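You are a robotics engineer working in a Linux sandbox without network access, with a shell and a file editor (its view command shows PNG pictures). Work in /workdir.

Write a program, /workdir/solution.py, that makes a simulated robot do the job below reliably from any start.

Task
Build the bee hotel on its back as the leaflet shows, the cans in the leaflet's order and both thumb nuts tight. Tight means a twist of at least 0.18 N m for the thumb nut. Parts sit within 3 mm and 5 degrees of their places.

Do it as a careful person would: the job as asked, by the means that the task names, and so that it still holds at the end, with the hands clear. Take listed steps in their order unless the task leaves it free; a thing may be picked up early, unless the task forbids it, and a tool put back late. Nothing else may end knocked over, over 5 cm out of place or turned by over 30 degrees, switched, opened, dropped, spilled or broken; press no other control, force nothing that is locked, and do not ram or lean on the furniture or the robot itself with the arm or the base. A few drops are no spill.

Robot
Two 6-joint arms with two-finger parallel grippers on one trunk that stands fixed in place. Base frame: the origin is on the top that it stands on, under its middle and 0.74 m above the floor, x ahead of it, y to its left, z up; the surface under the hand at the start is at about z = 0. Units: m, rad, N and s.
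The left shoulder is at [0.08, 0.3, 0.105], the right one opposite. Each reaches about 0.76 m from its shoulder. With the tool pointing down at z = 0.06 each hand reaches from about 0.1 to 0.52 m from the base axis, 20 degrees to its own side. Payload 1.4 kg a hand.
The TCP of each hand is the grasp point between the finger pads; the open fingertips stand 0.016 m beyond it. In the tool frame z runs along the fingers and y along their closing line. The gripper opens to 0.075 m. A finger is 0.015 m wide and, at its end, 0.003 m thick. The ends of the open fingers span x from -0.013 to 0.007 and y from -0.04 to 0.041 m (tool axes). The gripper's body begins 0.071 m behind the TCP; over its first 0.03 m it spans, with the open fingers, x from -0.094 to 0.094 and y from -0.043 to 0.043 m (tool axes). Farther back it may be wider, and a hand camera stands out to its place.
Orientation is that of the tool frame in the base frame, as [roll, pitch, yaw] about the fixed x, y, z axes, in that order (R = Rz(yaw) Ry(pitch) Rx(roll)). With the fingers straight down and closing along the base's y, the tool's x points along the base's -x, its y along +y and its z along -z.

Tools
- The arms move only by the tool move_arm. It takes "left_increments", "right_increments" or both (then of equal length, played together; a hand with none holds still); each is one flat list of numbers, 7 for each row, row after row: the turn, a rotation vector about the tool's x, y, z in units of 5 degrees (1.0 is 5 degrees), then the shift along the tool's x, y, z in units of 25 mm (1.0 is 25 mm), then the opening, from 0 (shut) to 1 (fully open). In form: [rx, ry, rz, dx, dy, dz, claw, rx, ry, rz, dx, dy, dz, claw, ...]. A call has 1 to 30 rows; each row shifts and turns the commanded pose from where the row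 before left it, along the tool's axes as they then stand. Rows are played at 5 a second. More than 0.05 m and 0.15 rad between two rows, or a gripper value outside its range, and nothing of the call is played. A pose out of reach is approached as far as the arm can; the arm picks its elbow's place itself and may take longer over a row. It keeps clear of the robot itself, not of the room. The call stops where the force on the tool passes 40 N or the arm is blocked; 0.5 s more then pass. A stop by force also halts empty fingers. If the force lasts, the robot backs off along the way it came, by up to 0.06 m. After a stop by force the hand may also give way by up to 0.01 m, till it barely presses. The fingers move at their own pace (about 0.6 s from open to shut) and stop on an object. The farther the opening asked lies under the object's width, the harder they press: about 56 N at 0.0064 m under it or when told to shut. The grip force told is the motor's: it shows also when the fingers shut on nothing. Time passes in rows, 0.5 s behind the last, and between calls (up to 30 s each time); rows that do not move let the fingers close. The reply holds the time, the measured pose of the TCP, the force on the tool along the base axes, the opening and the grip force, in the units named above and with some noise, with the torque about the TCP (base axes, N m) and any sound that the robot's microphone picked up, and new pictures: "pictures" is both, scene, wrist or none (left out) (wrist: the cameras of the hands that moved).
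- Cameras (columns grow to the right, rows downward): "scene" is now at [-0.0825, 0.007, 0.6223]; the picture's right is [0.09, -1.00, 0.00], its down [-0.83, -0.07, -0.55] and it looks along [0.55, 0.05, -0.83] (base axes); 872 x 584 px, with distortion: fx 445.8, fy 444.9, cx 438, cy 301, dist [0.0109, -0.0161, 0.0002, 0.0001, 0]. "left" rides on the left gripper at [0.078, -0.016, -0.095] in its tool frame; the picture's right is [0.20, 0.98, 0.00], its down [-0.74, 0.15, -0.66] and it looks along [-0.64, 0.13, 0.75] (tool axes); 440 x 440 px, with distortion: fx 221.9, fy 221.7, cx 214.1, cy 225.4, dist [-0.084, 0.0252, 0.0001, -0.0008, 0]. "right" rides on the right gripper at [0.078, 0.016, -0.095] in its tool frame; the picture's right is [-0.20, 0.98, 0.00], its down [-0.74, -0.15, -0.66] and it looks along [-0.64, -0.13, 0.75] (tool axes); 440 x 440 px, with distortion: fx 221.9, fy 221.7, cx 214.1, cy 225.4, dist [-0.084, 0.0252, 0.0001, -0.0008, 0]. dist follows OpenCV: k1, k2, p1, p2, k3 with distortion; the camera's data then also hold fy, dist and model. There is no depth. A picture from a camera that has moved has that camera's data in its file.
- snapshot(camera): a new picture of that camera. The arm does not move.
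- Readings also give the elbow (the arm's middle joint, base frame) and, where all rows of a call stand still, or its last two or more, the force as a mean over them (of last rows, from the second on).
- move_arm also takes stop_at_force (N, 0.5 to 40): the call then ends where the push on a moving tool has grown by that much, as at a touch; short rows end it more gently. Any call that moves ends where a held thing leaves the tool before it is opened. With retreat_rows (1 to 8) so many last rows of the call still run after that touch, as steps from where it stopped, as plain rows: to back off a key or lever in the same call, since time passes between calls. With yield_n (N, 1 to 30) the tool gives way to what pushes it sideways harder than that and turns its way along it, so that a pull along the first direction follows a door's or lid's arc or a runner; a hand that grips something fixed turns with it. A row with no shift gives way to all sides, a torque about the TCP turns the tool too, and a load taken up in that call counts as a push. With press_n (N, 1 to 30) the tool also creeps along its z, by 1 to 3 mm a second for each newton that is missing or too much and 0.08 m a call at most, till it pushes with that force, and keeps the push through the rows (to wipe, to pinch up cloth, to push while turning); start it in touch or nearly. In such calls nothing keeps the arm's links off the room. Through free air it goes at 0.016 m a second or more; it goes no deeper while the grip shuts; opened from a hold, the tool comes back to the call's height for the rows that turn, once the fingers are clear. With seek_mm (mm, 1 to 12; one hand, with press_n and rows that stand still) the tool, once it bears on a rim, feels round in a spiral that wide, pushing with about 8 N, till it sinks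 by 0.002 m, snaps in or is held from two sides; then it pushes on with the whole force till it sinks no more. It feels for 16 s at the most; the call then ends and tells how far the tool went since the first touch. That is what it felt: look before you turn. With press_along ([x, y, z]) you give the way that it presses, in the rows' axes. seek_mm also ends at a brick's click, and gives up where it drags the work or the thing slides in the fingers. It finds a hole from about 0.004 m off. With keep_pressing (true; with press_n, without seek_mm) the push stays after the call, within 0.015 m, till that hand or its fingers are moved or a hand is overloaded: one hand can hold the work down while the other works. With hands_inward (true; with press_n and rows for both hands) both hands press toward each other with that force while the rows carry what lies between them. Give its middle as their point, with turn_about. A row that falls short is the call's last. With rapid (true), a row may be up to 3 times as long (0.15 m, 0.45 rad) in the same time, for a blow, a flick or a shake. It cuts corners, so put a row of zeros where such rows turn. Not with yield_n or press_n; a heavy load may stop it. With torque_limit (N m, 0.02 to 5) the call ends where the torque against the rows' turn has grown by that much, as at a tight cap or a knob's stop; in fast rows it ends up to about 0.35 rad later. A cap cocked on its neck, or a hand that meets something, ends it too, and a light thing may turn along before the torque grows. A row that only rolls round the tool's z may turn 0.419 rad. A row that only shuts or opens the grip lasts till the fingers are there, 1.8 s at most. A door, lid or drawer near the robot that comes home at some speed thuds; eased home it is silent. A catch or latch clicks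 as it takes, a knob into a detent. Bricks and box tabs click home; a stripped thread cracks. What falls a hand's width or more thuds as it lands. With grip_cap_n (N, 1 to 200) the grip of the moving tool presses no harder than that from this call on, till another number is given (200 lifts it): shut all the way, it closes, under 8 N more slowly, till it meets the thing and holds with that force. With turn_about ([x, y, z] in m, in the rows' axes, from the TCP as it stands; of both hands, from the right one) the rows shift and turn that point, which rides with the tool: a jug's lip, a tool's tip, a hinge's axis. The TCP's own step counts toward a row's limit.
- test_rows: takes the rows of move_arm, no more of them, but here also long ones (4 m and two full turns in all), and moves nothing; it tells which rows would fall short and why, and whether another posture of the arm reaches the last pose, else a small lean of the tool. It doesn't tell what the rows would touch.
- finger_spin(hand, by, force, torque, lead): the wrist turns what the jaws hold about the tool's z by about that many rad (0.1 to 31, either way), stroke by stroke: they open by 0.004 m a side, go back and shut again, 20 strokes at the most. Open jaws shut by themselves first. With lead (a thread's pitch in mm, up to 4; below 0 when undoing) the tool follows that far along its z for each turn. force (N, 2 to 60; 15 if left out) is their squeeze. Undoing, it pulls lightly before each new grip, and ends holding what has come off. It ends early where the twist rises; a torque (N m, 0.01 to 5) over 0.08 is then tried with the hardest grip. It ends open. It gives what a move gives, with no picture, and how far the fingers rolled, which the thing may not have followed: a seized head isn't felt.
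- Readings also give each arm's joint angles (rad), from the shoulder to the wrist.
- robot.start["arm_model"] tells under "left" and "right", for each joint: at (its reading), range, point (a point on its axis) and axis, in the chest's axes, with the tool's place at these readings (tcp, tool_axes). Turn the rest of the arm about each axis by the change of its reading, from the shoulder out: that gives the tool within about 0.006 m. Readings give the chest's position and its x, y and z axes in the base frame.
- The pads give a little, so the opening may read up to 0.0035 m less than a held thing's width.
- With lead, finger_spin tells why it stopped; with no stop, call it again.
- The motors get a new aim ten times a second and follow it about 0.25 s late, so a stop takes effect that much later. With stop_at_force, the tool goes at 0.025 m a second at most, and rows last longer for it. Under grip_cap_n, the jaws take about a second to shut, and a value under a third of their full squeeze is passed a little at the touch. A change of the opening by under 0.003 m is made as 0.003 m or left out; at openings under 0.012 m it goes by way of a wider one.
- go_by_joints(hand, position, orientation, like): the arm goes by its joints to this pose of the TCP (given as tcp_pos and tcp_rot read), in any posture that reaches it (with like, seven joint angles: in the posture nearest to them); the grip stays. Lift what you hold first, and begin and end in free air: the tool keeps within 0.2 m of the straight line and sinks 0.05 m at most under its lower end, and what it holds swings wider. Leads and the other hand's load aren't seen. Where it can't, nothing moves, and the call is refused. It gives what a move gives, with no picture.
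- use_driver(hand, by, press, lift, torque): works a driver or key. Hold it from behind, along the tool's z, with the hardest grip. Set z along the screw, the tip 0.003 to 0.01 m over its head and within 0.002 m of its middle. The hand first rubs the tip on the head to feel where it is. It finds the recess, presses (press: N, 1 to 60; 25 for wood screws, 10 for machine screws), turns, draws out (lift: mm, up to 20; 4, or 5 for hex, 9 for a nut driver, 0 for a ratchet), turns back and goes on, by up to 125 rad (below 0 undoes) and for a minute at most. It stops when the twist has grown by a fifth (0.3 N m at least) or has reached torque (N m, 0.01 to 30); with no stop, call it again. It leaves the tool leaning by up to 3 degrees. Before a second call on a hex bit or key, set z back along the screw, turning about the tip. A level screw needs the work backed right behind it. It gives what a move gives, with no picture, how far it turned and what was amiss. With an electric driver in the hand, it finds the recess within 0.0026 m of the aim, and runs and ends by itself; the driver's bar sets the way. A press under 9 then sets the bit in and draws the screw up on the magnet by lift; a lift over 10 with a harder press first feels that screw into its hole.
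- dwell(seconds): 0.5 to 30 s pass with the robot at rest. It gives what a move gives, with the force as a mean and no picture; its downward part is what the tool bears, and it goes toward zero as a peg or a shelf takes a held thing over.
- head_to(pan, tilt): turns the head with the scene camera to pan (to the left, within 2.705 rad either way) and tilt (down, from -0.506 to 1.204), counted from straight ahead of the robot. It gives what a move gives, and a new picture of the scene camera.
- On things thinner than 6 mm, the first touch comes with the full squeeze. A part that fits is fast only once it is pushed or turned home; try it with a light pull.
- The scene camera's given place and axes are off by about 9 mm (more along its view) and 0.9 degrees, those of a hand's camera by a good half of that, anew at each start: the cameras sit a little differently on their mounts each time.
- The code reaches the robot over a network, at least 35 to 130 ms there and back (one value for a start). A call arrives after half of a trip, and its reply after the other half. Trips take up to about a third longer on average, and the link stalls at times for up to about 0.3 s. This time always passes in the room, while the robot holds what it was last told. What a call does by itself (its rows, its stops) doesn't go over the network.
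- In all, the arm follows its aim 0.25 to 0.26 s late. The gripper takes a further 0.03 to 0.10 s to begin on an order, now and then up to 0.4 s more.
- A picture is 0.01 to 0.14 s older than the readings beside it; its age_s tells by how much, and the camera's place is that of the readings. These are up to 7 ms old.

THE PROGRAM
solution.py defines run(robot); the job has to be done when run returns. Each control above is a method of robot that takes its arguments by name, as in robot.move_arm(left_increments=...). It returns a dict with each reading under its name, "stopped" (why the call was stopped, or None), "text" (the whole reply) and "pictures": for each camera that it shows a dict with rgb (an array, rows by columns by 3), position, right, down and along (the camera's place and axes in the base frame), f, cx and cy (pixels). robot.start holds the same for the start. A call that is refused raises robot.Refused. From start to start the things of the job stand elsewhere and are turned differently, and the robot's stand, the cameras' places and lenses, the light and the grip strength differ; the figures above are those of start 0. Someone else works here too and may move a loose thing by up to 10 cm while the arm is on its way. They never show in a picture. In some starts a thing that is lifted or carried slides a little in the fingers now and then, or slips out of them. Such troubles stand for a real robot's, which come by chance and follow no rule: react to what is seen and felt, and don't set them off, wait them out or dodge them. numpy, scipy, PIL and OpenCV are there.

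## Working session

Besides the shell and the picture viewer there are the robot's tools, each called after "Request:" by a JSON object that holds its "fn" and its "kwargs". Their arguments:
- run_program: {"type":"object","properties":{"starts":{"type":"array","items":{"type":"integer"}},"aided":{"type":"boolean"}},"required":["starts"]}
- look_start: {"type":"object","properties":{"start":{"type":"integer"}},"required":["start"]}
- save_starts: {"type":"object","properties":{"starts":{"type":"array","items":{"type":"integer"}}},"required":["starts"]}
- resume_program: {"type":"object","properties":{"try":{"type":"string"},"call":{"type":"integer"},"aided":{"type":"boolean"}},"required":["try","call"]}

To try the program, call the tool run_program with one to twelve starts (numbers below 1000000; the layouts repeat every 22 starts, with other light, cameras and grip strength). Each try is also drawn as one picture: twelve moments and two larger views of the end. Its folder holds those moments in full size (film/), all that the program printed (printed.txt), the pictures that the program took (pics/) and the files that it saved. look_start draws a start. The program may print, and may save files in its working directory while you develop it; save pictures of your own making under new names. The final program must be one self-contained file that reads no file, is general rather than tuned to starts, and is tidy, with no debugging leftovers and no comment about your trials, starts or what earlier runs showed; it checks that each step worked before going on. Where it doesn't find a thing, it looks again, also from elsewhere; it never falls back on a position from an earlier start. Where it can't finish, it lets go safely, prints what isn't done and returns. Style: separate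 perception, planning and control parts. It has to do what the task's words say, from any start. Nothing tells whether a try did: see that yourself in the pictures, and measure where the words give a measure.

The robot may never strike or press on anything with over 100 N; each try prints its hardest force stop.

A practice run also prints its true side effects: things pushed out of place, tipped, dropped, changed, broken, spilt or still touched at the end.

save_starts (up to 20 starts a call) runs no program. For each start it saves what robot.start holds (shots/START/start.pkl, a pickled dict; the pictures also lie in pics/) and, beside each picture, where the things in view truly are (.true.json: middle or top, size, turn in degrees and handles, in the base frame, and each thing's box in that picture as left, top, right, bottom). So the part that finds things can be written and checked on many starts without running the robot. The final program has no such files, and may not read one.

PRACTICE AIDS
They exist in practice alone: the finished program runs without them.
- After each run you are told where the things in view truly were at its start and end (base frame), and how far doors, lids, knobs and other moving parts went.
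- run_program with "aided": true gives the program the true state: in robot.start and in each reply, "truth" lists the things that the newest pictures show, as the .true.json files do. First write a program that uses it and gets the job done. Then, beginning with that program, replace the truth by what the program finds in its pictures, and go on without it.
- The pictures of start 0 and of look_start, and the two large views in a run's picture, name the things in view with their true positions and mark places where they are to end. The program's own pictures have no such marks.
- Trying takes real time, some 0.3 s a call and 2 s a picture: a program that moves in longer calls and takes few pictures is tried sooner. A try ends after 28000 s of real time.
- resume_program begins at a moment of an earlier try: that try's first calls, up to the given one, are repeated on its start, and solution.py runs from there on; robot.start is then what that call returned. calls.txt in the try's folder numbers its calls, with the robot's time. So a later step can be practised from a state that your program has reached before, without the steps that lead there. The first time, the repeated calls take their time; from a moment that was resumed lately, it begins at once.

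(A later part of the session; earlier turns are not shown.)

```bash
cd /workdir && cat src/g_scene.py
```

```text
# ======================================================================================
# Perception: the things on the table, kept up to date from every picture
# ======================================================================================

TABLE_AREA = (-20, 650, -750, 850)
PICTURE_FLOOR = spread(0.06, 0.15)


def read_pose(reply, hand):
    rotation = Rotation.from_euler("xyz", reply[f"{hand}_tcp_rot"]).as_matrix()
    return pose_of(rotation, np.array(reply[f"{hand}_tcp_pos"]) * 1000)


def area_round(thing, reach):
    """The part of the table that lies within reach of a thing: the least and the greatest x, then y."""
    limits = np.reshape(TABLE_AREA, (2, 2))
    return np.clip(thing.pose()[:2, 3:] + (-reach, reach), limits[:, :1], limits[:, 1:]).ravel()


class Thing(Node):
    def __init__(self, belief, kind, parent, local, covariance):
        super().__init__(belief, parent, local, covariance)
        self.kind, self.fitted, self.has_fallen, self.propped = kind, False, False, False

    def top(self):
        return apply(self.pose(), self.kind.height * UP)

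    def faces(self, point):
        """Whether the end that belongs at the top is the one nearer to a point."""
        return bool(apply(inverse(self.pose() @ self.kind.standing), point)[2] > self.kind.upright.height / 2)

    def at_pinch(self, covariance):
        """A held thing's covariance, from one that is given at the fingertips in the tool's axes."""
        slopes = adjoint(inverse(self.local) @ pose_of(None, 10 * UP))
        return slopes @ covariance @ slopes.T

    def leeway(self):
        """The covariance of a small, unnoticed move: in the fingers, in its seat or over the table."""
        if isinstance(self.parent, Tool):
            return self.at_pinch(spread((0.1, 3, 0.1), (1.5, 0.1, 2)))
        if self.parent:
            return spread((1.5, 1.5, 0.7 if self.kind.period else 0.01), (1, 1, 2.5))
        return spread(3, 4) if self.propped else spread((0.01, 0.01, 2 if self.kind.period else 0.01), (4, 4, 0.01))

    def is_snug(self):
        """Whether it can only move together with what carries it."""
        if not isinstance(self.parent, Thing):
            return False
        return bool(self.parent.kind.contents) or (self.fitted and not self.kind.roomy)

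    def lineage(self):
        """What stands on the table and carries this thing, what is between them, and the thing itself."""
        return [*self.parent.lineage(), self] if isinstance(self.parent, Thing) else [self]


@dataclass
class Sighting:
    kind: Kind
    colour: float
    fit: Fit
    pose: np.ndarray    # in the base frame

    @property
    def merit(self):
        """By how much it passes the limits for its kind."""
        colour, edges = self.colour - self.kind.least[0], self.fit.score - self.kind.least[1]
        return min(colour + edges, 0.1 + 2 * min(colour, edges))


class World:
    """All that the robot believes about itself and the things."""

    def __init__(self, start):
        self.belief = belief = Belief()
        leaning = pose_of(turn([0, -1.1 * DEG, 0]), -2.7 * UP)
        trunk = Node(belief, None, leaning, spread((0.4, 0.7, 0.01), (0.05, 0.05, 3)))
        self.head = Node(belief, None, View("scene", start["pictures"]["scene"]).read_pose, spread(0.05, 0.3))
        self.cameras = {"scene": Node(belief, self.head, np.eye(4), spread(0.7, 7))}
        self.tools, self.links, self.tints = {}, {}, {}
        self.things, self.lost, self.mirages = [], [], []
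        self.overviews, self.origins = [], []       # the head's first clear pictures, and where the things stood then
        self.mounts = {hand: inverse(read_pose(start, hand)) @ View(hand, start["pictures"][hand]).read_pose
                       for hand in HANDS}
        for hand, mount in self.mounts.items():
            tool = Tool(belief, Linkage(start, hand), Node(belief, trunk, np.eye(4), spread(0.1, 3)))
            self.tools[hand], self.links[hand] = tool, arm_solids(tool.linkage)
            self.cameras[hand] = Node(belief, tool, mount, spread(0.4, 4.5))

    def take(self, reply):
        """Takes in the readings of a reply, and gives its pictures."""
        for hand, tool in self.tools.items():
            if f"{hand}_tcp_pos" in reply:
                tool.follow(read_pose(reply, hand), reply[f"{hand}_gripper_width"] * 1000)
        views = {camera: View(camera, picture) for camera, picture in (reply.get("pictures") or {}).items()}
        if scene := views.get("scene"):
            scene.earlier = next((first for first in self.overviews if scene.shares_pose(first.read_pose)), None)
            if not scene.shares_pose(self.head.local):
                self.head.put(None, scene.read_pose, spread(0.08, 0.5))
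        return views

    def is_at_rest(self, view):
        """Whether the camera that took a picture stands where its arm was last read."""
        if view.camera == "scene":
            return True
        tool = self.tools[view.camera]
        twist = twist_between(tool.linkage.forward(tool.reading) @ self.mounts[view.camera], view.read_pose)
        return np.linalg.norm(twist[:3]) < 0.5 * DEG and np.linalg.norm(twist[3:]) < 2.5

    def all_of(self, kind):
        return [thing for thing in self.things if thing.kind.upright is kind]

    def one(self, kind):
        return next(iter(self.all_of(kind)), None)

    def with_riders(self, thing):
        return [other for other in self.things if thing in other.lineage()]

    def missing(self):
        kinds = dict.fromkeys([*ON_THE_TABLE, *(part.kind.upright for part in self.lost)])
        return [kind for kind in kinds if len(self.all_of(kind)) < kind.count]

    def obstacles(self, without=()):
        """The solids that stand on the table, each with its pose."""
        standing = [thing for thing in self.things if thing not in without and not isinstance(thing.parent, Tool)]
        return ([(solid, np.eye(4)) for solid in FIXTURES + ARM_FEET]
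                + [(solid, thing.pose()) for thing in standing for solid in thing.kind.shape.solids])

    def blockers(self, camera, without=()):
        """What may hide a thing from a camera: (solid, its pose in the camera's axes, margin)."""
        to_camera = inverse(self.cameras[camera].pose())
        blockers = [(solid, to_camera, 3) for solid in FIXTURES]
        for hand, tool in self.tools.items():
            gripper, pose = gripper_solids(round(tool.opening)), to_camera @ tool.pose()
            if hand == camera:
                blockers += [(solid, pose, 1.2) for solid in gripper[:-1]]
            else:
                frames = to_camera @ tool.root.pose() @ tool.linkage.frames(tool.joints())
                blockers += [(solid, pose, 8) for solid in gripper]
                blockers += [(solid, frames[link], 8) for link, solid in self.links[hand]]
        for thing in self.things:
            if thing not in without:
                pose = to_camera @ thing.pose()
                blockers += [(solid, pose, -0.2) for solid in thing.kind.shape.solids]
        return blockers

    def fuse(self, origin, node, fit, floor=PICTURE_FLOOR):
        expected, slopes = self.belief.relative(origin, node)
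        self.belief.fuse(slopes, floor, fit.information, fit.information @ twist_between(expected, fit.pose) + fit.pull)

    def constrain(self, origin, node, pose, covariance):
        """Takes in what is known without a picture about the pose of node in origin's axes."""
        information = np.linalg.inv(covariance)
        self.fuse(origin, node, Fit(pose, information, np.zeros(6), 1.0, 0.0, 0), np.zeros((6, 6)))

    def grasp(self, hand, part):
        """The fingers have shut on a part: it rides with the tool now, square between them."""
        tool = self.tools[hand]
        part.attach(tool)
        tool.held, tool.gap, part.propped = part, part.kind.width, False
        askew = max(0.0, abs(part.local[1, 2]) / DEG - 4)
        jostle = spread((1.2 + askew, 1.0, 2.0 if part.kind.period else 0.01), (0.6, 1.5, 0.4))
        self.belief.loosen(part.span, part.at_pinch(jostle))
        grip = inverse(part.local)
        across = unit(grip[:3, 1] * (1, 1, 0))
        x, y, heading = min(part.kind.holds, key=lambda hold: np.linalg.norm(hold[:2] - grip[:2, 3]))
        if part.kind.period:
            face = np.array([-math.sin(heading), math.cos(heading), 0])
            across = face * np.sign(face @ across)
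        squared = turn(np.cross(grip[:3, 1], across)) @ grip[:3, :3]
        grip = pose_of(squared, grip[:3, 3] - across * (across @ (grip[:3, 3] - (x, y, 0))))
        slopes = adjoint(inverse(grip))
        play = spread((0.5 + askew, 1e4, 0.3 if part.kind.period else 1e4), (1e3, 0.5, 1e3))
        information = slopes.T @ np.linalg.inv(play) @ slopes
        self.fuse(tool, part, Fit(inverse(grip), information, np.zeros(6), 1.0, 0.0, 0))

    def release(self, hand, owner):
        tool = self.tools[hand]
        part, tool.held = tool.held, None
        part.attach(owner)
        self.belief.loosen(part.span, spread((0.7, 0.7, 0.5 if part.kind.period else 0.01), (0.8, 0.8, 1.5)))

    def lose(self, part):
        """A part has gone, nobody knows where."""
        self.things.remove(part)
        self.lost.append(part)
        part.fitted, part.has_fallen = False, True
        if isinstance(part.parent, Tool):
            part.parent.held = None
        else:
            self.mirages.append((part.kind, part.pose()[:3, 3]))
        part.attach(None)

    def forget(self, holder):
        """A holder is not where it has seemed to be. If it has yet to give a part, it can be discovered afresh."""
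        riders = self.with_riders(holder)
        if holder.kind.contents and len(riders) > len(holder.kind.contents):
            self.things = [thing for thing in self.things if thing not in riders]

    def count_as_righted(self, part):
        """From now on a fallen part that a hand holds is to be set down with a quarter turn towards standing."""
        options, fingers = part.kind.turns() @ part.kind.quarter, part.local[2, :3]
        part.reframe(options[np.argmin(options[:, :3, 2] @ fingers)])
        part.kind = part.kind.righted

    def sink(self, nut, depth):
        """A nut has been turned, and should have gone so far down its stud."""
        nut.local = shifted(nut.local, -depth * UP)
        self.belief.loosen(nut.span, spread(0.01, (0.01, 0.01, 0.05 + 0.25 * depth)))

    def settle(self, part, local=None):
        """A part stands flat in its seat, or else on the table."""
        if local is None:
            self.constrain(None, part, flattened(part.local), spread((0.05, 0.05, 100), (100, 100, 0.15)))
        else:
            self.constrain(part.parent, part, local,
                           spread((0.3, 0.3, 0.6 if part.kind.period else 100), (*[part.kind.lead_in / 2] * 2, 0.3)))

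    def touch(self, part, owner, point, height):
        """A point of a held part has met something at this height in its owner's axes."""
        self.belief.loosen(part.span, 0.5 * part.leeway())
        pose, slopes = self.belief.relative(owner, part)
        slope = np.r_[np.cross(point, pose[2, :3]), pose[2, :3]] / 0.7
        miss = (height - apply(pose, point)[2]) / 0.7
        self.belief.fuse(slopes, np.zeros((6, 6)), np.outer(slope, slope), slope * miss)

    def see_fingers(self, view):
        """Learns from its fingers where a hand's camera sits."""
        camera, tool = self.cameras[view.camera], self.tools[view.camera]
        expected, slopes = self.belief.relative(camera, tool)
        floor = spread(0.15, 0.8)
        fit = best_fit(view, finger_shape(view.camera, tool.opening), expected, self.belief.doubt(slopes) + floor, [])
        note("fingers", view, fit)  #dev
        if fit and fit.score > 0.6 and fit.surprise < 30:
            self.fuse(camera, tool, fit, floor)

    def see(self, view, thing, leeways=()):
        """Fits a thing near where it is believed, with more and more leeway if need be. None if it is out of sight."""
        camera, tool = self.cameras[view.camera], self.tools.get(view.camera)
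        shape, own = thing.kind.shape, [thing]
        if thing.kind.contents:
            shape, own = self.whole_shape(thing.kind, thing), self.with_riders(thing)
        expected, slopes = self.belief.relative(camera, thing)
        floor = PICTURE_FLOOR * (100 if thing.kind is LEAFLET else 1)
        prior, blockers = self.belief.doubt(slopes) + floor, self.blockers(view.camera, own)
        fit, granted = best_fit(view, shape, expected, prior, blockers), 0
        if fit is None:
            return None
        note(thing, view, fit, expected)  #dev
        least = min(0.85 * thing.kind.least[1], 0.36 if thing.kind.righted else 0.47)
        mover = thing.lineage()[0] if thing.is_snug() else thing
        jolt = slopes[:, tool.span] @ tool.JOLT @ slopes[:, tool.span].T if tool else 0
        slide = slopes[:, mover.span] @ mover.leeway() @ slopes[:, mover.span].T
        for leeway in leeways:
            if fit.count >= 30 and (fit.score < (least if thing.parent else 0.62) or fit.surprise > 20):
                looser = best_fit(view, shape, expected, prior + jolt + leeway ** 2 * slide, blockers, 30)
                note(thing, view, looser, expected, "loose", leeway)  #dev
                gain = max(0.1, 1.4 / math.sqrt(fit.count)) if thing.parent or fit.score >= least else 0.1
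                far = looser and not thing.parent and np.linalg.norm((looser.pose - expected)[:3, 3]) > 12
                needed = thing.kind.least[1] + 0.05 if far else least + 0.03
                if looser and looser.score > max(needed, fit.score + (gain if fit.surprise < 25 else -0.01)):
                    fit, granted = looser, leeway
        if fit.score < least or fit.surprise > 40:
            return False if fit.count >= 30 else None
        if granted:
            self.belief.loosen(mover.span, granted ** 2 * mover.leeway())
            if tool and thing.parent is not tool:
                self.belief.loosen(tool.span, tool.JOLT)
        self.fuse(camera, thing, fit, floor)
        return not (tool and thing.has_fallen and not thing.parent and self.turn_round(view, thing))

    def turn_round(self, view, part):
        """Swaps the ends of a part on the table if the view shows it the other way round; gives whether it does."""
        forms = [part.kind.upright, *FALLEN.get(part.kind.upright, ())]
        if len(forms) < 3 or not part.kind.shape.rods or part.kind.upright is NUT:
            return False
        if self.shows_top(view, part) in (None, part.faces(self.cameras[view.camera].pose()[:3, 3])):
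            return False
        part.reframe(level_pose(0, 0, 0, math.pi))
        part.kind = forms[2 - forms.index(part.kind)]
        return True

    def shows_top(self, view, part):
        """Whether the end of a round part that faces the camera has the holes of its top; None if that is unclear."""
        kind, camera = part.kind.upright, self.cameras[view.camera].pose()
        pose, height = inverse(camera) @ part.pose() @ part.kind.standing, kind.height * part.faces(camera[:3, 3])
        rings = [circle(share * kind.width / 2, 16) for share in (0.05, 0.15, 0.3, 0.45, 0.6)]
        face = apply(pose, at_height(rings, height))
        facing = unit(inverse(pose)[:3, 3] - height * UP)[2] * (1 if height else -1)
        if facing < 0.3 or not (view.shows(face) & in_sight(face, self.blockers(view.camera, [part]))).all():
            return None
        contrast = np.ptp(np.percentile(sample(view.tints, view.project(face))[:, 0], (8, 70)))
        note("ends", part.kind.name, bool(height), facing, contrast)  #dev
        return True if contrast > 0.3 else False if contrast < 0.16 else None

    def see_all(self, view, closely=()):
        """Refines the things on the table, and some others; gives for each whether it is where it is believed."""
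        eye, overview = self.cameras[view.camera].pose()[:3, 3], view.camera == "scene"
        standing = [thing for thing in self.things if thing.parent is None
                    and (overview or thing in closely or np.linalg.norm(thing.top() - eye) < 420)]
        standing.sort(key=lambda thing: (thing.kind is not FRAME, thing.kind is LEAFLET,
                                         -thing.kind.shape.solids[0].radius))
        leeways = {thing: (1,) if overview or thing.kind is FRAME else () for thing in standing}
        leeways.update(dict.fromkeys(closely, (1, 3)))
        return {thing: self.see(view, thing, leeways[thing]) for thing in leeways}

    def whole_shape(self, kind, thing=None):
        """The shape with what stands in it: now, or at first if the thing is yet to be found."""
        if thing:
            riders = [(other.kind.shape, inverse(thing.pose()) @ other.pose())
                      for other in self.with_riders(thing) if other is not thing]
        else:
            riders = [(part.shape, pose_of(None, place)) for part, place in kind.contents]
        return kind.shape.with_contents(riders) if riders else kind.shape

    def search_in(self, view, without=(), **options):
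        """A search by colours, if this or an earlier picture of its camera has shown the table's colour."""
        search = Search(view, self.cameras[view.camera].pose(), self.blockers(view.camera, without), **options)
        if view.table_tint is None:
            if (tint := search.table_tint()) is not None:
                self.tints[view.camera] = np.float32(tint)
            view.table_tint = self.tints.get(view.camera)
        return None if view.table_tint is None else search

    def sightings(self, view, kind, thing=None, area=TABLE_AREA):
        """Where a kind of thing seems to stand in a view, best first, leaving out places that are taken."""
        own = self.with_riders(thing)
        search, shape, found = self.search_in(view, own), self.whole_shape(kind, thing), []
        if not search:
            return found
        camera, slopes = self.cameras[view.camera].placed()
        yaws, lateral = (0, kind.period), spread((0.3, 0.3, 3 if kind.period else 0.01), (4, 4, 0.5))
        if kind is LEAFLET:
            yaws, lateral = (-0.6, 0.6), spread((0.3, 1, 3), (10, 10, 2))
        off_the_table = np.outer(*[[1, 1, 0, 0, 0, 1]] * 2)
        for colour, pose in search.candidates(shape, np.eye(4), yaws, area, kind.count + 3):
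            if colour > 0.7 * kind.least[0] and self.is_free(shape, pose, own):
                expected = inverse(camera) @ pose
                prior = lateral + self.belief.doubt(adjoint(inverse(expected)) @ slopes) * off_the_table
                fit = best_fit(view, shape, expected, prior, search.blockers)
                if fit:
                    found.append(Sighting(kind, colour, fit, camera @ fit.pose))
        note("sightings", view, kind, found)  #dev
        return sorted(found, key=lambda sighting: -sighting.merit)

    def clearance(self, points, without):
        """How far some points stay out of the things and the robot's post."""
        others = [(solid, np.eye(4)) for solid in FIXTURES[:2]]
        others += [(solid, thing.pose()) for thing in self.things if thing not in without and thing.kind is not LEAFLET
                   for solid in thing.kind.shape.solids]
        return min(solid.distance(apply(inverse(place), points)).min() for solid, place in others)

    def is_free(self, shape, pose, without=()):
        """Whether a shape has room on the table at this pose."""
        return self.clearance(at_height(apply(pose, shape.cores())[:, :2], 5), without) > 6

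    def enter(self, kind, pose, thing=None):
        """Enters a new thing or a lost one, or the new place of a known one."""
        propped = is_propped(pose)
        doubt = spread(3, 4) if propped else spread((0.05, 0.05, 3 if kind.period else 0.01), (8, 8, 0.15))
        pose = pose if propped else flattened(pose)
        thing = thing or next((part for part in self.lost if part.kind.upright is kind.upright), None)
        if thing in self.lost:
            self.lost.remove(thing)
            self.things.append(thing)
        if thing:
            thing.kind, thing.propped = kind, propped
            thing.put(None, pose, doubt)
        else:
            thing = Thing(self.belief, kind, None, pose, doubt)
            self.things += [thing] + [Thing(self.belief, part, thing, pose_of(None, place), spread(0.4, 0.4))
                                      for part, place in kind.contents]
            self.origins += [(new.kind, new.pose()[:3, 3]) for new in self.with_riders(thing)]
        return thing

    def adopt(self, view, sighting, thing=None):
        """Enters a sighting on the table, and ties it to the camera that has made it."""
        kind = sighting.kind
        thing = self.enter(kind, flattened(sighting.pose), thing)
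        sheet = spread((0, 1, 0), (0, 0, 2)) * (kind is LEAFLET)
        self.belief.loosen(thing.span, spread((0, 0, 10 if kind.period else 0), (29, 29, 0)) + sheet)
        note("adopt", view, thing, sighting)  #dev
        self.fuse(self.cameras[view.camera], thing, sighting.fit, spread(0.5, 1.5))

    def is_mirage(self, sighting, searches):
        """Whether a lost part has been sought there in vain, or the place looks as it did before the part was lost."""
        def is_among(places, reach):
            return any(kind is sighting.kind and np.linalg.norm(place - sighting.pose[:3, 3]) < reach
                       for kind, place in places)

        spots = apply(sighting.pose, sighting.kind.shape.spots)
        changes = np.concatenate([search.changes(spots) for search in searches])
        unchanged = len(changes) > 0.3 * len(spots) and np.percentile(changes, 70) < 0.12
        note("change", sighting.kind.name, sighting.pose, sighting.merit, len(changes) / len(spots), float(np.percentile(changes, 70))) if len(changes) and sighting.merit > -0.15 else None  #dev
        return is_among(self.mirages, 15) or (unchanged and not is_among(self.origins, 30))

    def discover(self, view, least_merit):
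        """Adds the missing things that a view shows well enough."""
        for kind in self.missing():
            lost = any(part.kind.upright is kind for part in self.lost)
            forms = [kind, *FALLEN[kind]] if lost else [kind]
            sightings = [sighting for form in forms for sighting in self.sightings(view, form)]
            for sighting in sorted(sightings, key=lambda sighting: -sighting.merit):
                if (sighting.merit > least_merit and len(self.all_of(kind)) < kind.count
                        and self.is_free(sighting.kind.shape, sighting.pose)
                        and not (lost and self.is_mirage(sighting, [self.search_in(view)]))):
                    self.adopt(view, sighting)
        view.free_memory()

    def trace(self, searches, part, least_merit):
        """Seeks a part in several views: where it is believed, in its holder, and round about, also on other things."""
        relief, upright = Relief(self.obstacles([part])), part.kind.upright
        options, area = [(part.kind, part.pose())], area_round(part, 200)
        options += [(upright, holder.pose() @ pose_of(None, place))
                    for holder in self.things for kind, place in holder.kind.contents if kind is upright]
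        for kind in (upright, *FALLEN[upright]):
            tilts = (60 * DEG, 0 if kind.shape.rods else 50 * DEG)
            options += [(kind, pose) for pose in propped_poses(searches, kind.shape, relief, tilts, area, 4)]
            options += [(kind, pose) for search in searches[::2] for _, pose in
                        search.candidates(kind.shape, np.eye(4), (0, kind.period), area, 2)]
        found = []
        for kind, pose in options:
            fit, pose = joint_fit(searches, kind.shape, pose)
            if fit and lean_of(pose) < 50 * DEG and self.clearance(apply(pose, kind.shape.cores()), [part]) > 0:
                colour = np.mean([search.colour_scores(kind.shape, pose[None]) for search in searches])
                found.append(Sighting(kind, colour, fit, pose))
        found = sorted((sighting for sighting in found if not self.is_mirage(sighting, searches)),
                       key=lambda sighting: 0.05 * is_propped(sighting.pose) - sighting.merit)
        note("trace", searches, found, part)  #dev
        if found and found[0].merit > least_merit:
            self.enter(found[0].kind, found[0].pose, part)
        elif part in self.things:
            self.lose(part)

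    def find_again(self, view, thing, reach):
        """Searches round the place where a thing has last been."""
        found = self.sightings(view, thing.kind, thing, area_round(thing, reach))
        if found and found[0].merit > 0:
            self.adopt(view, found[0], thing)
        return bool(found and found[0].merit > 0)

    def can_order(self, view):
        """The cans' colours from left to right as the leaflet draws them, if this view shows that."""
        search = Search(view, self.cameras[view.camera].pose(), self.blockers(view.camera, [self.one(LEAFLET)]))
        for area in CAN_DRAWINGS:
            places = grid(*area, 1.0).reshape(-1, 2)
            pixels, visible = search.visible(apply(self.one(LEAFLET).pose(), on_leaflet(places)))
            red, green, blue = np.log(sample(view.image, pixels) + 6).T
            marks = {"red": red - np.maximum(green, blue), "yellow": np.minimum(red, green) - blue, "blue": blue - red}
            if visible.all():
                middles = {}
                for colour, mark in marks.items():
                    best = np.argsort(-mark)[:25]
                    middles[colour] = np.median(places[best, 0])
                order = sorted(middles, key=lambda colour: -middles[colour])
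                gaps = -np.diff([middles[colour] for colour in order])
                note("order", view, middles)  #dev
                if gaps.min() > 8 and gaps.max() < 22:
                    return order
        return None
```

```bash
cd /workdir && cat src/k_job.py; cat src/b_shape.py
```

```text
# ======================================================================================
# The job
# ======================================================================================

class Job:
    PATIENCE = 30           # attempts in a row that may bring the work no further; a vain search counts as six
    CAN_TOLERANCE = 2.1     # mm, which leaves room for the error of the estimate

    def __init__(self, robot):
        self.hands = Hands(robot)
        self.world, self.link, self.planner = self.hands.world, self.hands.link, self.hands.planner
        self.first_views = self.world.take(robot.start)
        self.colours, self.steps, self.move = None, [], None
        self.least_merit, self.attempts = 0.05, 0

    def study(self, view, merit):
        """Refines the known things from a view, and adds the ones that it shows for the first time."""
        world = self.world
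        if view.camera != "scene":
            world.see_fingers(view)
        world.see_all(view)
        world.discover(view, merit)
        if world.one(LEAFLET) and not self.colours:
            self.colours = world.can_order(view)

    def look_round(self):
        """Goes over the table with the hands' cameras for as long as something is missing."""
        for reach, headings in ((370, (0, 30, 60)), (250, (-40, 10, 55, 95)), (150, (-70, 0, 70))):
            for hand, side in zip(HANDS, (1, -1)):
                for heading in np.array(headings) * side * DEG:
                    point = apply(level_pose(*self.world.tools[hand].linkage.base, heading), (reach, 0, 40))
                    if self.world.missing() and self.hands.visit(hand, point):
                        self.study(self.link.picture(hand), self.least_merit)
                        self.study(self.link.picture("scene"), 0.0)
        if self.world.missing():
            self.least_merit = max(self.least_merit - 0.1, -0.15)

    def look_over(self):
        """Studies the table with the head camera, the arms out of its way."""
        for hand in HANDS:
            self.hands.park(hand)
        for pan, merit in ((0.45, 0.1), (-0.45, 0.1), (0.15, 0.0)):
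            view = self.link.turn_head(pan, 1.0)
            self.world.overviews += [] if view.earlier else [view]
            self.study(view, merit)

    def read_leaflet(self):
        """If no view so far has shown the order of the cans, looks at the leaflet's drawings from close by."""
        leaflet = self.world.one(LEAFLET)
        for drawing, hand, roll in itertools.product(CAN_DRAWINGS, HANDS, (0.0, 0.9, -0.9)):
            if self.colours or not leaflet:
                return
            if self.hands.visit(hand, apply(leaflet.pose(), on_leaflet(drawing[::2])), roll):
                self.study(self.link.picture(hand), 0.05)
                self.study(self.link.picture("scene"), 0.0)

    def survey(self):
        """Finds the things, reads the leaflet, and learns from the frame how the cameras and joints are off."""
        world = self.world
        for hand in HANDS:
            world.see_fingers(self.first_views[hand])
        world.discover(self.first_views["scene"], 0.15)
        self.look_over()
        if not world.one(FRAME):
            self.look_round()
        for hand, roll in itertools.product(HANDS[::-1], (0.0, -0.9, 0.9)):
            if world.one(FRAME) and self.hands.visit(hand, apply(world.one(FRAME).pose(), (-20, 0, 40)), roll):
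                self.study(self.link.picture(hand), 0.1)
        for again in range(3):
            if again and (world.missing() or not self.colours):
                self.look_over()
            self.look_round()
            self.read_leaflet()
        note("survey", self.colours, [kind.name for kind in world.missing()])  #dev

    def lay_out_steps(self):
        """The leaflet's steps: each kind of part with its seats."""
        frame, block, roof = (self.world.one(kind) for kind in (FRAME, BLOCK, ROOF))
        if not (frame and block and roof and self.colours):
            raise Stuck("the frame, the cane block, the roof or the leaflet's order of the cans is not to be seen")

        def in_frame(x, y, floor=FLOOR, rim=WALL):
            return Seat(frame, level_pose(x, y, floor), rim - floor)

        def in_block(x, y):
            return Seat(block, level_pose(x, y, BLOCK.height - BLOCK_HOLE_DEPTH), BLOCK_HOLE_DEPTH)

        print(f"The leaflet's cans, from left to right: {', '.join(self.colours)}.")
        self.steps = [
            (DIVIDER, [in_frame(x, 0) for x in SLOTS]),
            (BLOCK, [in_frame(*BLOCK_SPOT)]),
            (CANE, [in_block(*hole) for hole in BLOCK_HOLES]),
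            *((CANS[colour], [in_frame(*spot)]) for colour, spot in zip(self.colours, CAN_SPOTS)),
            (CORK, [in_frame(*hole, POCKET, SHELF) for hole in CORK_HOLES]),
            (LOG, [in_frame(*LOG_HOLE, POCKET, SHELF)]),
            (ROOF, [in_frame(STUDS[0][0], 0, WALL, STUD_TOP)]),
            (NUT, [Seat(roof, level_pose(0, y, ROOF_THICKNESS + THREAD), THREAD_MOUTH) for _, y in STUDS])]

    def loose(self, kind):
        return [part for part in self.world.all_of(kind) if not part.fitted]

    def examine(self, part):
        """Looks from several sides at the place where a part has gone or seems to be. Only these views can tell."""
        searches = []
        for hand, roll in itertools.product(HANDS, (-0.9, 0.9)):
            if self.hands.visit(hand, (*part.pose()[:2, 3], 70), roll):
                view = self.link.picture(hand)
                self.world.see_all(view)
                searches.append(self.world.search_in(view, [part], ahead=2))
        for hand in HANDS:
            self.hands.park(hand)
        searches.append(self.world.search_in(self.link.picture("scene"), [part], ahead=2))
        self.world.trace([search for search in searches if search], part, self.least_merit - 0.1)

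    def search_by(self, way):
        """Searches the table in some way, and examines each lost part that seems to turn up."""
        gone = {part: part.pose() for part in self.world.lost}
        way()
        for part, pose in gone.items():
            if part in self.world.things:
                self.examine(part)
            if part in self.world.lost:
                part.local = pose

    def search(self):
        """Looks for what is missing: from afar, where it has gone, and all over the table."""
        self.search_by(self.look_over)
        for part in list(self.world.lost):
            self.examine(part)
        self.search_by(self.look_round)
        if self.world.missing():
            self.world.mirages.clear()
            self.attempts += 5

    def draw_out(self, part):
        """Rakes a loose part that is hard to grip to a freer place, if it can, and finds it there."""
        if not part.parent and (plan := self.planner.rake_for(part)):
            self.hands.rake(part, *plan)
            self.examine(part)
            raise Setback(f"the {part.kind.name} had to be drawn out first")

    def fetch(self, kind, seats):
        """Picks up a part for one of the seats."""
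        note("checkpoint", self)  #dev
        self.move = None
        self.hands.glance()
        if self.world.lost or not self.loose(kind):
            self.search()
        if self.world.lost or not self.loose(kind):
            raise Setback(f"a {(self.world.lost[0].kind.upright if self.world.lost else kind).name} is not to be found")
        parts = [part for part in self.loose(kind) if part.has_fallen][:1] or self.loose(kind)
        move = self.planner.next_move(parts, seats)
        if move.cost > self.planner.DEAR:
            self.draw_out(move.part)
        if move.cost == np.inf:
            if move.part.has_fallen:
                self.world.lose(move.part)      # it may not truly be there
            raise Setback(f"no hand can bring the {kind.name} to its place")
        self.move = move
        note("plan", move.part.kind.name, move.hand, move.cost, "cramped" if move.makeshift else "direct" if move.seat.owner else "relay")  #dev
        self.hands.pick(move)

    def bring(self, kind, seats):
        """Takes a part to its seat, or to a stop on the table if it has to be righted or needs another grip."""
        if not self.hands.holder():
            self.fetch(kind, seats)
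        move = self.move
        if move.part.kind.righted and move.seat.owner:
            self.world.count_as_righted(move.part)
            move.seat = self.planner.stop_for(move.hand, move.seat)
        seat, failures = move.seat, sum(failed is move for failed in self.planner.failed)
        if move.makeshift or failures > 1 or self.planner.turn_at(Room(self.world), move.hand, seat)[1] == np.inf:
            seat = self.planner.stop_for(move.hand, seat if seat.owner else seats[0])
        (Threading if kind.twist and seat.owner else Placing)(self.hands, move.hand, seat).run()

    def check_cans(self, seats):
        """A can may shift as it is let go, or as the next goes in: those that stand off count as loose again."""
        cans = [seat.part for seat in seats]
        for can in cans:
            self.world.belief.loosen(can.span, spread(0.01, (2, 2, 0.01)))
        middle = cans[1].top()
        options = itertools.product(HANDS if middle[1] > 0 else HANDS[::-1], (0.7, -0.7))
        visitors = (hand for hand, roll in options if self.hands.visit(hand, middle, roll, steep=True))
        for hand in itertools.islice(visitors, 2):
            self.hands.look(hand, [seats[0].owner, *cans])
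        note("cans", *[seat.offset() for seat in seats])  #dev
        for seat in seats:
            if seat.offset() > self.CAN_TOLERANCE and seat.tries < 3:
                seat.part.fitted, seat.tries = False, seat.tries + 1

    def seats(self):
        return [seat for _, seats in self.steps for seat in seats]

    def advance(self):
        """Does the next thing that the leaflet asks for."""
        for kind, seats in self.steps:
            if empty := [seat for seat in seats if not seat.part]:
                self.bring(kind, empty)
                cans = [seats[0] for other, seats in self.steps if other.roomy]
                if kind.roomy and all(seat.part for seat in cans):
                    self.check_cans(cans)
                return
        note("checkpoint", self)  #dev
        self.move, seat = None, next(seat for seat in self.steps[-1][1] if not seat.tight)
        seat.tries += 1
        Screwing(self.hands, seat, (180 if seat.tries < 2 else 90 if seat.tries < 4 else 60) * DEG).run()

    def recover(self):
        """Gets the hands clear after a setback."""
        for hand, arm in self.hands.arms.items():
            if arm.tool.pose()[2, 3] < 125:
                self.hands.rise(hand, 35, self.planner.way_out(arm.tool.pose(), 0))
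            if not arm.tool.held and arm.opening < 1:
                arm.set_fingers(40)

    def build(self):
        """Works till all is done, or till too many attempts in a row have brought it no further."""
        furthest = 0
        while self.left_to_do():
            done = sum(bool(seat.part) + seat.tight for seat in self.seats())
            furthest, self.attempts = (done, 1) if done > furthest else (furthest, self.attempts + 1)
            if self.attempts > self.PATIENCE:
                raise Stuck("the work does not get on")
            try:
                self.advance()
            except Setback as setback:
                note("SETBACK", str(setback))  #dev
                print(f"Trying again: {setback}.")
                self.planner.failed += [self.move] if self.move else []
                self.recover()
            for seat in self.seats():
                if seat.part and not seat.part.fitted:
                    seat.part, seat.turns = None, 0.0

    def withdraw(self):
        """Puts down what a hand still holds, and parks both arms."""
        hand = self.hands.holder()
        for attempt in range(4):
            try:
                self.recover()
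                if self.hands.holder() and attempt < 2:
                    Placing(self.hands, hand, self.planner.stop_for(hand, self.move.seat)).run()
                if self.hands.holder():
                    self.hands.lay_down(hand)
                for each in HANDS:
                    self.hands.park(each)
                return
            except (Setback, Stuck, self.link.robot.Refused) as trouble:
                print(f"While withdrawing: {trouble}.")

    def left_to_do(self):
        if not self.steps:
            return ["everything"]
        unplaced = [(kind, sum(not seat.part for seat in seats)) for kind, seats in self.steps]
        loose_nuts = sum(not seat.tight for seat in self.steps[-1][1])
        return ([f"{count} x {kind.name} to place" for kind, count in unplaced if count]
                + [f"{loose_nuts} x thumb nut to tighten"] * bool(loose_nuts))


def run(robot):
    job = Job(robot)
    try:
        job.survey()
        job.lay_out_steps()
        job.build()
    except (Stuck, Setback, robot.Refused) as trouble:
        print(f"Stopping: {trouble}.")
    job.withdraw()
    left = job.left_to_do()
    print(f"Not done: {', '.join(left)}." if left else "The bee hotel is built, and both thumb nuts are tight.")


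def skin(solids, pitch):
    """Points about a pitch apart all over the faces of some solids."""
    points = [solid.corners for solid in solids]
    for solid in solids:
        for triangle in solid.corners[ConvexHull(solid.corners).simplices]:
            count = math.ceil(1.5 * np.ptp(triangle, axis=0).max() / pitch) + 1
            shares = np.array([(i, j, count - i - j) for i in range(count + 1) for j in range(count + 1 - i)])
            points.append(shares @ triangle / count)
    points = np.vstack(points)
    first = np.unique(np.round(points / pitch), axis=0, return_index=True)[1]
    return points[np.union1d(first, np.arange(sum(len(solid.corners) for solid in solids)))]


class Relief:
    """The height of the highest of some solids over each square mm of the table."""

    CORNER, SIZE = np.array([-150, -800]), np.array([900, 1600])

    def __init__(self, placed):
        self.heights = np.zeros(self.SIZE, np.uint8)
        for solid, pose in placed:
            self.raise_to(solid, pose)

    def cells(self, points):
        return np.clip(points[..., :2] - (self.CORNER - 0.5), 0, self.SIZE - 1).astype(np.int32)

    def raise_to(self, solid, pose):
        corners = apply(pose, solid.corners)
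        cells = self.cells(corners)
        low, high = cells.min(0), cells.max(0) + 1
        mask = np.zeros(high - low, np.uint8)
        cv2.fillConvexPoly(mask, cv2.convexHull(np.ascontiguousarray((cells - low)[:, ::-1])), 1)
        x, y = np.ogrid[low[0]:high[0], low[1]:high[1]]
        top = np.full(mask.shape, min(corners[:, 2].max(), 255))
        for a, b, c, d in solid.planes @ inverse(pose):
            if c > 0.3:
                top = np.minimum(top, -(a * (x + self.CORNER[0]) + b * (y + self.CORNER[1]) + d) / c)
        window = self.heights[low[0]:high[0], low[1]:high[1]]
        np.maximum(window, (np.maximum(top, 0) + 0.5).astype(np.uint8) * mask, out=window)

    def rested(self, poses, points):
        """The poses, each lowered till one of some points rests; and how far its least supported side hangs free."""
        points, poses, near = apply_each(poses, points).astype(np.float32), poses.copy(), np.ones((5, 5), np.uint8)
        cells = tuple(np.moveaxis(self.cells(points), -1, 0))
        rises = (cv2.erode(self.heights, near)[cells] - points[..., 2]).max(1)
        gaps = points[..., 2] + rises[:, None] - cv2.dilate(self.heights, near, iterations=2)[cells]
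        offsets = points[..., :2] - points[..., :2].mean(1, keepdims=True)
        hangs = [np.where(offsets @ side > -1, gaps, np.inf).min(1) for side in np.float32(circle(1, 6))]
        poses[:, 2, 3] += rises
        return poses, np.max(hangs, 0).clip(0)


class Shape:
    """The model of a thing: convex solids, and the edges and coloured spots that a camera sees on it."""

    def __init__(self):
        self.solids, self.rods, self.strokes = [], [], []
        self.from_above = None      # a shape that takes its place for an eye on its axis
        self.spots, self.normals, self.paints = np.zeros((0, 3)), np.zeros((0, 3)), np.zeros(0, str)

    def add_spots(self, points, normals, paint):
        points = np.reshape(points, (-1, 3))
        self.spots = np.vstack([self.spots, points])
        self.normals = np.vstack([self.normals, np.broadcast_to(normals, points.shape)])
        self.paints = np.r_[self.paints, [paint] * len(points)]

    def keep_spots(self, keep):
        self.spots, self.normals, self.paints = self.spots[keep], self.normals[keep], self.paints[keep]

    def add_line(self, start, end, weight=1.0):
        start, end = np.asarray(start, float), np.asarray(end, float)
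        count = max(2, min(20, int(np.linalg.norm(end - start) / 4)))
        points = start + np.outer((np.arange(count) + 1) / (count + 1), end - start)
        self.strokes.append((points, np.tile(unit(end - start), (count, 1)), weight, 0))

    def add_path(self, corners, z, weight=1.0):
        corners = at_height(corners, z)
        for start, end in zip(corners, corners[1:]):
            self.add_line(start, end, weight)

    def add_ring(self, centre, radius, z, weight=1.0, dark=0):
        """dark is 1 for a hole seen from above and -1 for one seen from below."""
        spokes = circle(1, 12 if radius < 4.5 else 20 if radius < 15 else 36)
        tangents = at_height(spokes @ [[0, 1], [-1, 0]], 0)
        self.strokes.append((at_height(spokes * radius + centre, z), tangents, weight, dark))

    def add_hole(self, centre, radius, z, paint="hole"):
        self.add_ring(centre, radius, z, dark=1)
        self.keep_spots(np.linalg.norm(self.spots - (*centre, z), axis=1) > radius + 1.5)
        self.add_spots(at_height(circle(radius * 0.35, 3, centre), z), UP, paint)

    def add_slab(self, outline, bottom, top, paint, pitch=20):
        """A prism with coloured spots, but without edges. The outline runs anticlockwise."""
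        outline = np.asarray(outline, float)
        self.solids.append(Solid.prism(outline, bottom, top))
        centre = outline.mean(0)
        for start, end in zip(outline, np.roll(outline, -1, 0)):
            count = max(1, int(np.linalg.norm(end - start) / pitch))
            along = start + np.outer((np.arange(count) + 0.5) / count, end - start)
            outward = unit(end - start) @ [[0, -1], [1, 0]]
            self.add_spots(at_height(along - outward * min(4, (start - centre) @ outward), top), UP, paint)
            for share in (0.3, 0.75):
                self.add_spots(at_height(along, bottom + (top - bottom) * share), (*outward, 0), paint)

    def add_walls(self, outline, bottom, top, foot_weight=0.3):
        """The edges of a prism."""
        self.add_path([*outline, outline[0]], top)
        self.add_path([*outline, outline[0]], bottom, foot_weight)
        for x, y in outline:
            self.add_line((x, y, bottom), (x, y, top))

    def add_box(self, depth, length, height, paint, foot=0.0, foot_weight=0.3, pitch=20):
        outline = rectangle(-depth / 2, depth / 2, -length / 2, length / 2)
        self.add_slab(outline, 0, height, paint, pitch)
        self.add_walls(outline, foot, height, foot_weight)

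    def add_rod(self, radius, bottom, top, paint, end_paint=None, centre=(0, 0), end_weights=(0.6, 1.0)):
        self.solids.append(Solid.prism(circle(radius, 16, centre), bottom, top))
        self.rods.append((np.array([(*centre, bottom), (*centre, top)], float), radius))
        for z, weight in zip((bottom, top), end_weights):
            if weight:
                self.add_ring(centre, radius, z, weight)
        if paint:
            for share in np.linspace(0.15, 0.85, 3) if top - bottom > 20 else [0.5]:
                self.add_spots(at_height(circle(radius, 12, centre), bottom + (top - bottom) * share),
                               at_height(circle(1, 12), 0), paint)
            self.add_spots(at_height(circle(radius * 0.78, 10, centre), top), UP, end_paint or paint)

    def with_contents(self, contents):
        """This shape together with others, given as (shape, pose in it)."""
        whole = Shape()
        for shape, pose in [(self, np.eye(4)), *contents]:
            whole.solids += [Solid(apply(pose, solid.corners)) for solid in shape.solids]
            whole.rods += [(apply(pose, ends), radius) for ends, radius in shape.rods]
            whole.strokes += [(apply(pose, points), tangents @ pose[:3, :3].T, weight, dark)
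                              for points, tangents, weight, dark in shape.strokes]
            whole.spots = np.vstack([whole.spots, apply(pose, shape.spots)])
            whole.normals = np.vstack([whole.normals, shape.normals @ pose[:3, :3].T])
            whole.paints = np.r_[whole.paints, shape.paints]
        return whole

    def main_paint(self):
        paints, amounts = np.unique(self.paints, return_counts=True)
        return paints[amounts.argmax()]

    def corners(self):
        return np.vstack([solid.corners for solid in self.solids])

    def cores(self):
        return np.array([solid.centre for solid in self.solids])

    def edges(self, eye):
        """Points, tangents, weights, dark sides and stroke numbers of all edges, seen from eye."""
        strokes = list((self.from_above if self.from_above and unit(eye)[2] > 0.96 else self).strokes)
        for (start, end), radius in self.rods:
            axis, count = unit(end - start), max(3, int(np.linalg.norm(end - start) / 4))
            away = np.cross(axis, np.cross(eye - start, axis))
            half = math.acos(min(1.0, radius / max(np.linalg.norm(away), 1e-6)))
            points = start + np.outer((np.arange(count) + 1) / (count + 1), end - start)
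            for angle in (-half, half):
                strokes.append((points + radius * turn(angle * axis) @ unit(away), np.tile(axis, (count, 1)), 1.0, 0))
        sizes = [len(stroke[0]) for stroke in strokes]
        return (np.vstack([stroke[0] for stroke in strokes]), np.vstack([stroke[1] for stroke in strokes]),
                np.repeat([stroke[2] for stroke in strokes], sizes),
                np.repeat([stroke[3] for stroke in strokes], sizes), np.repeat(np.arange(len(strokes)), sizes))
```

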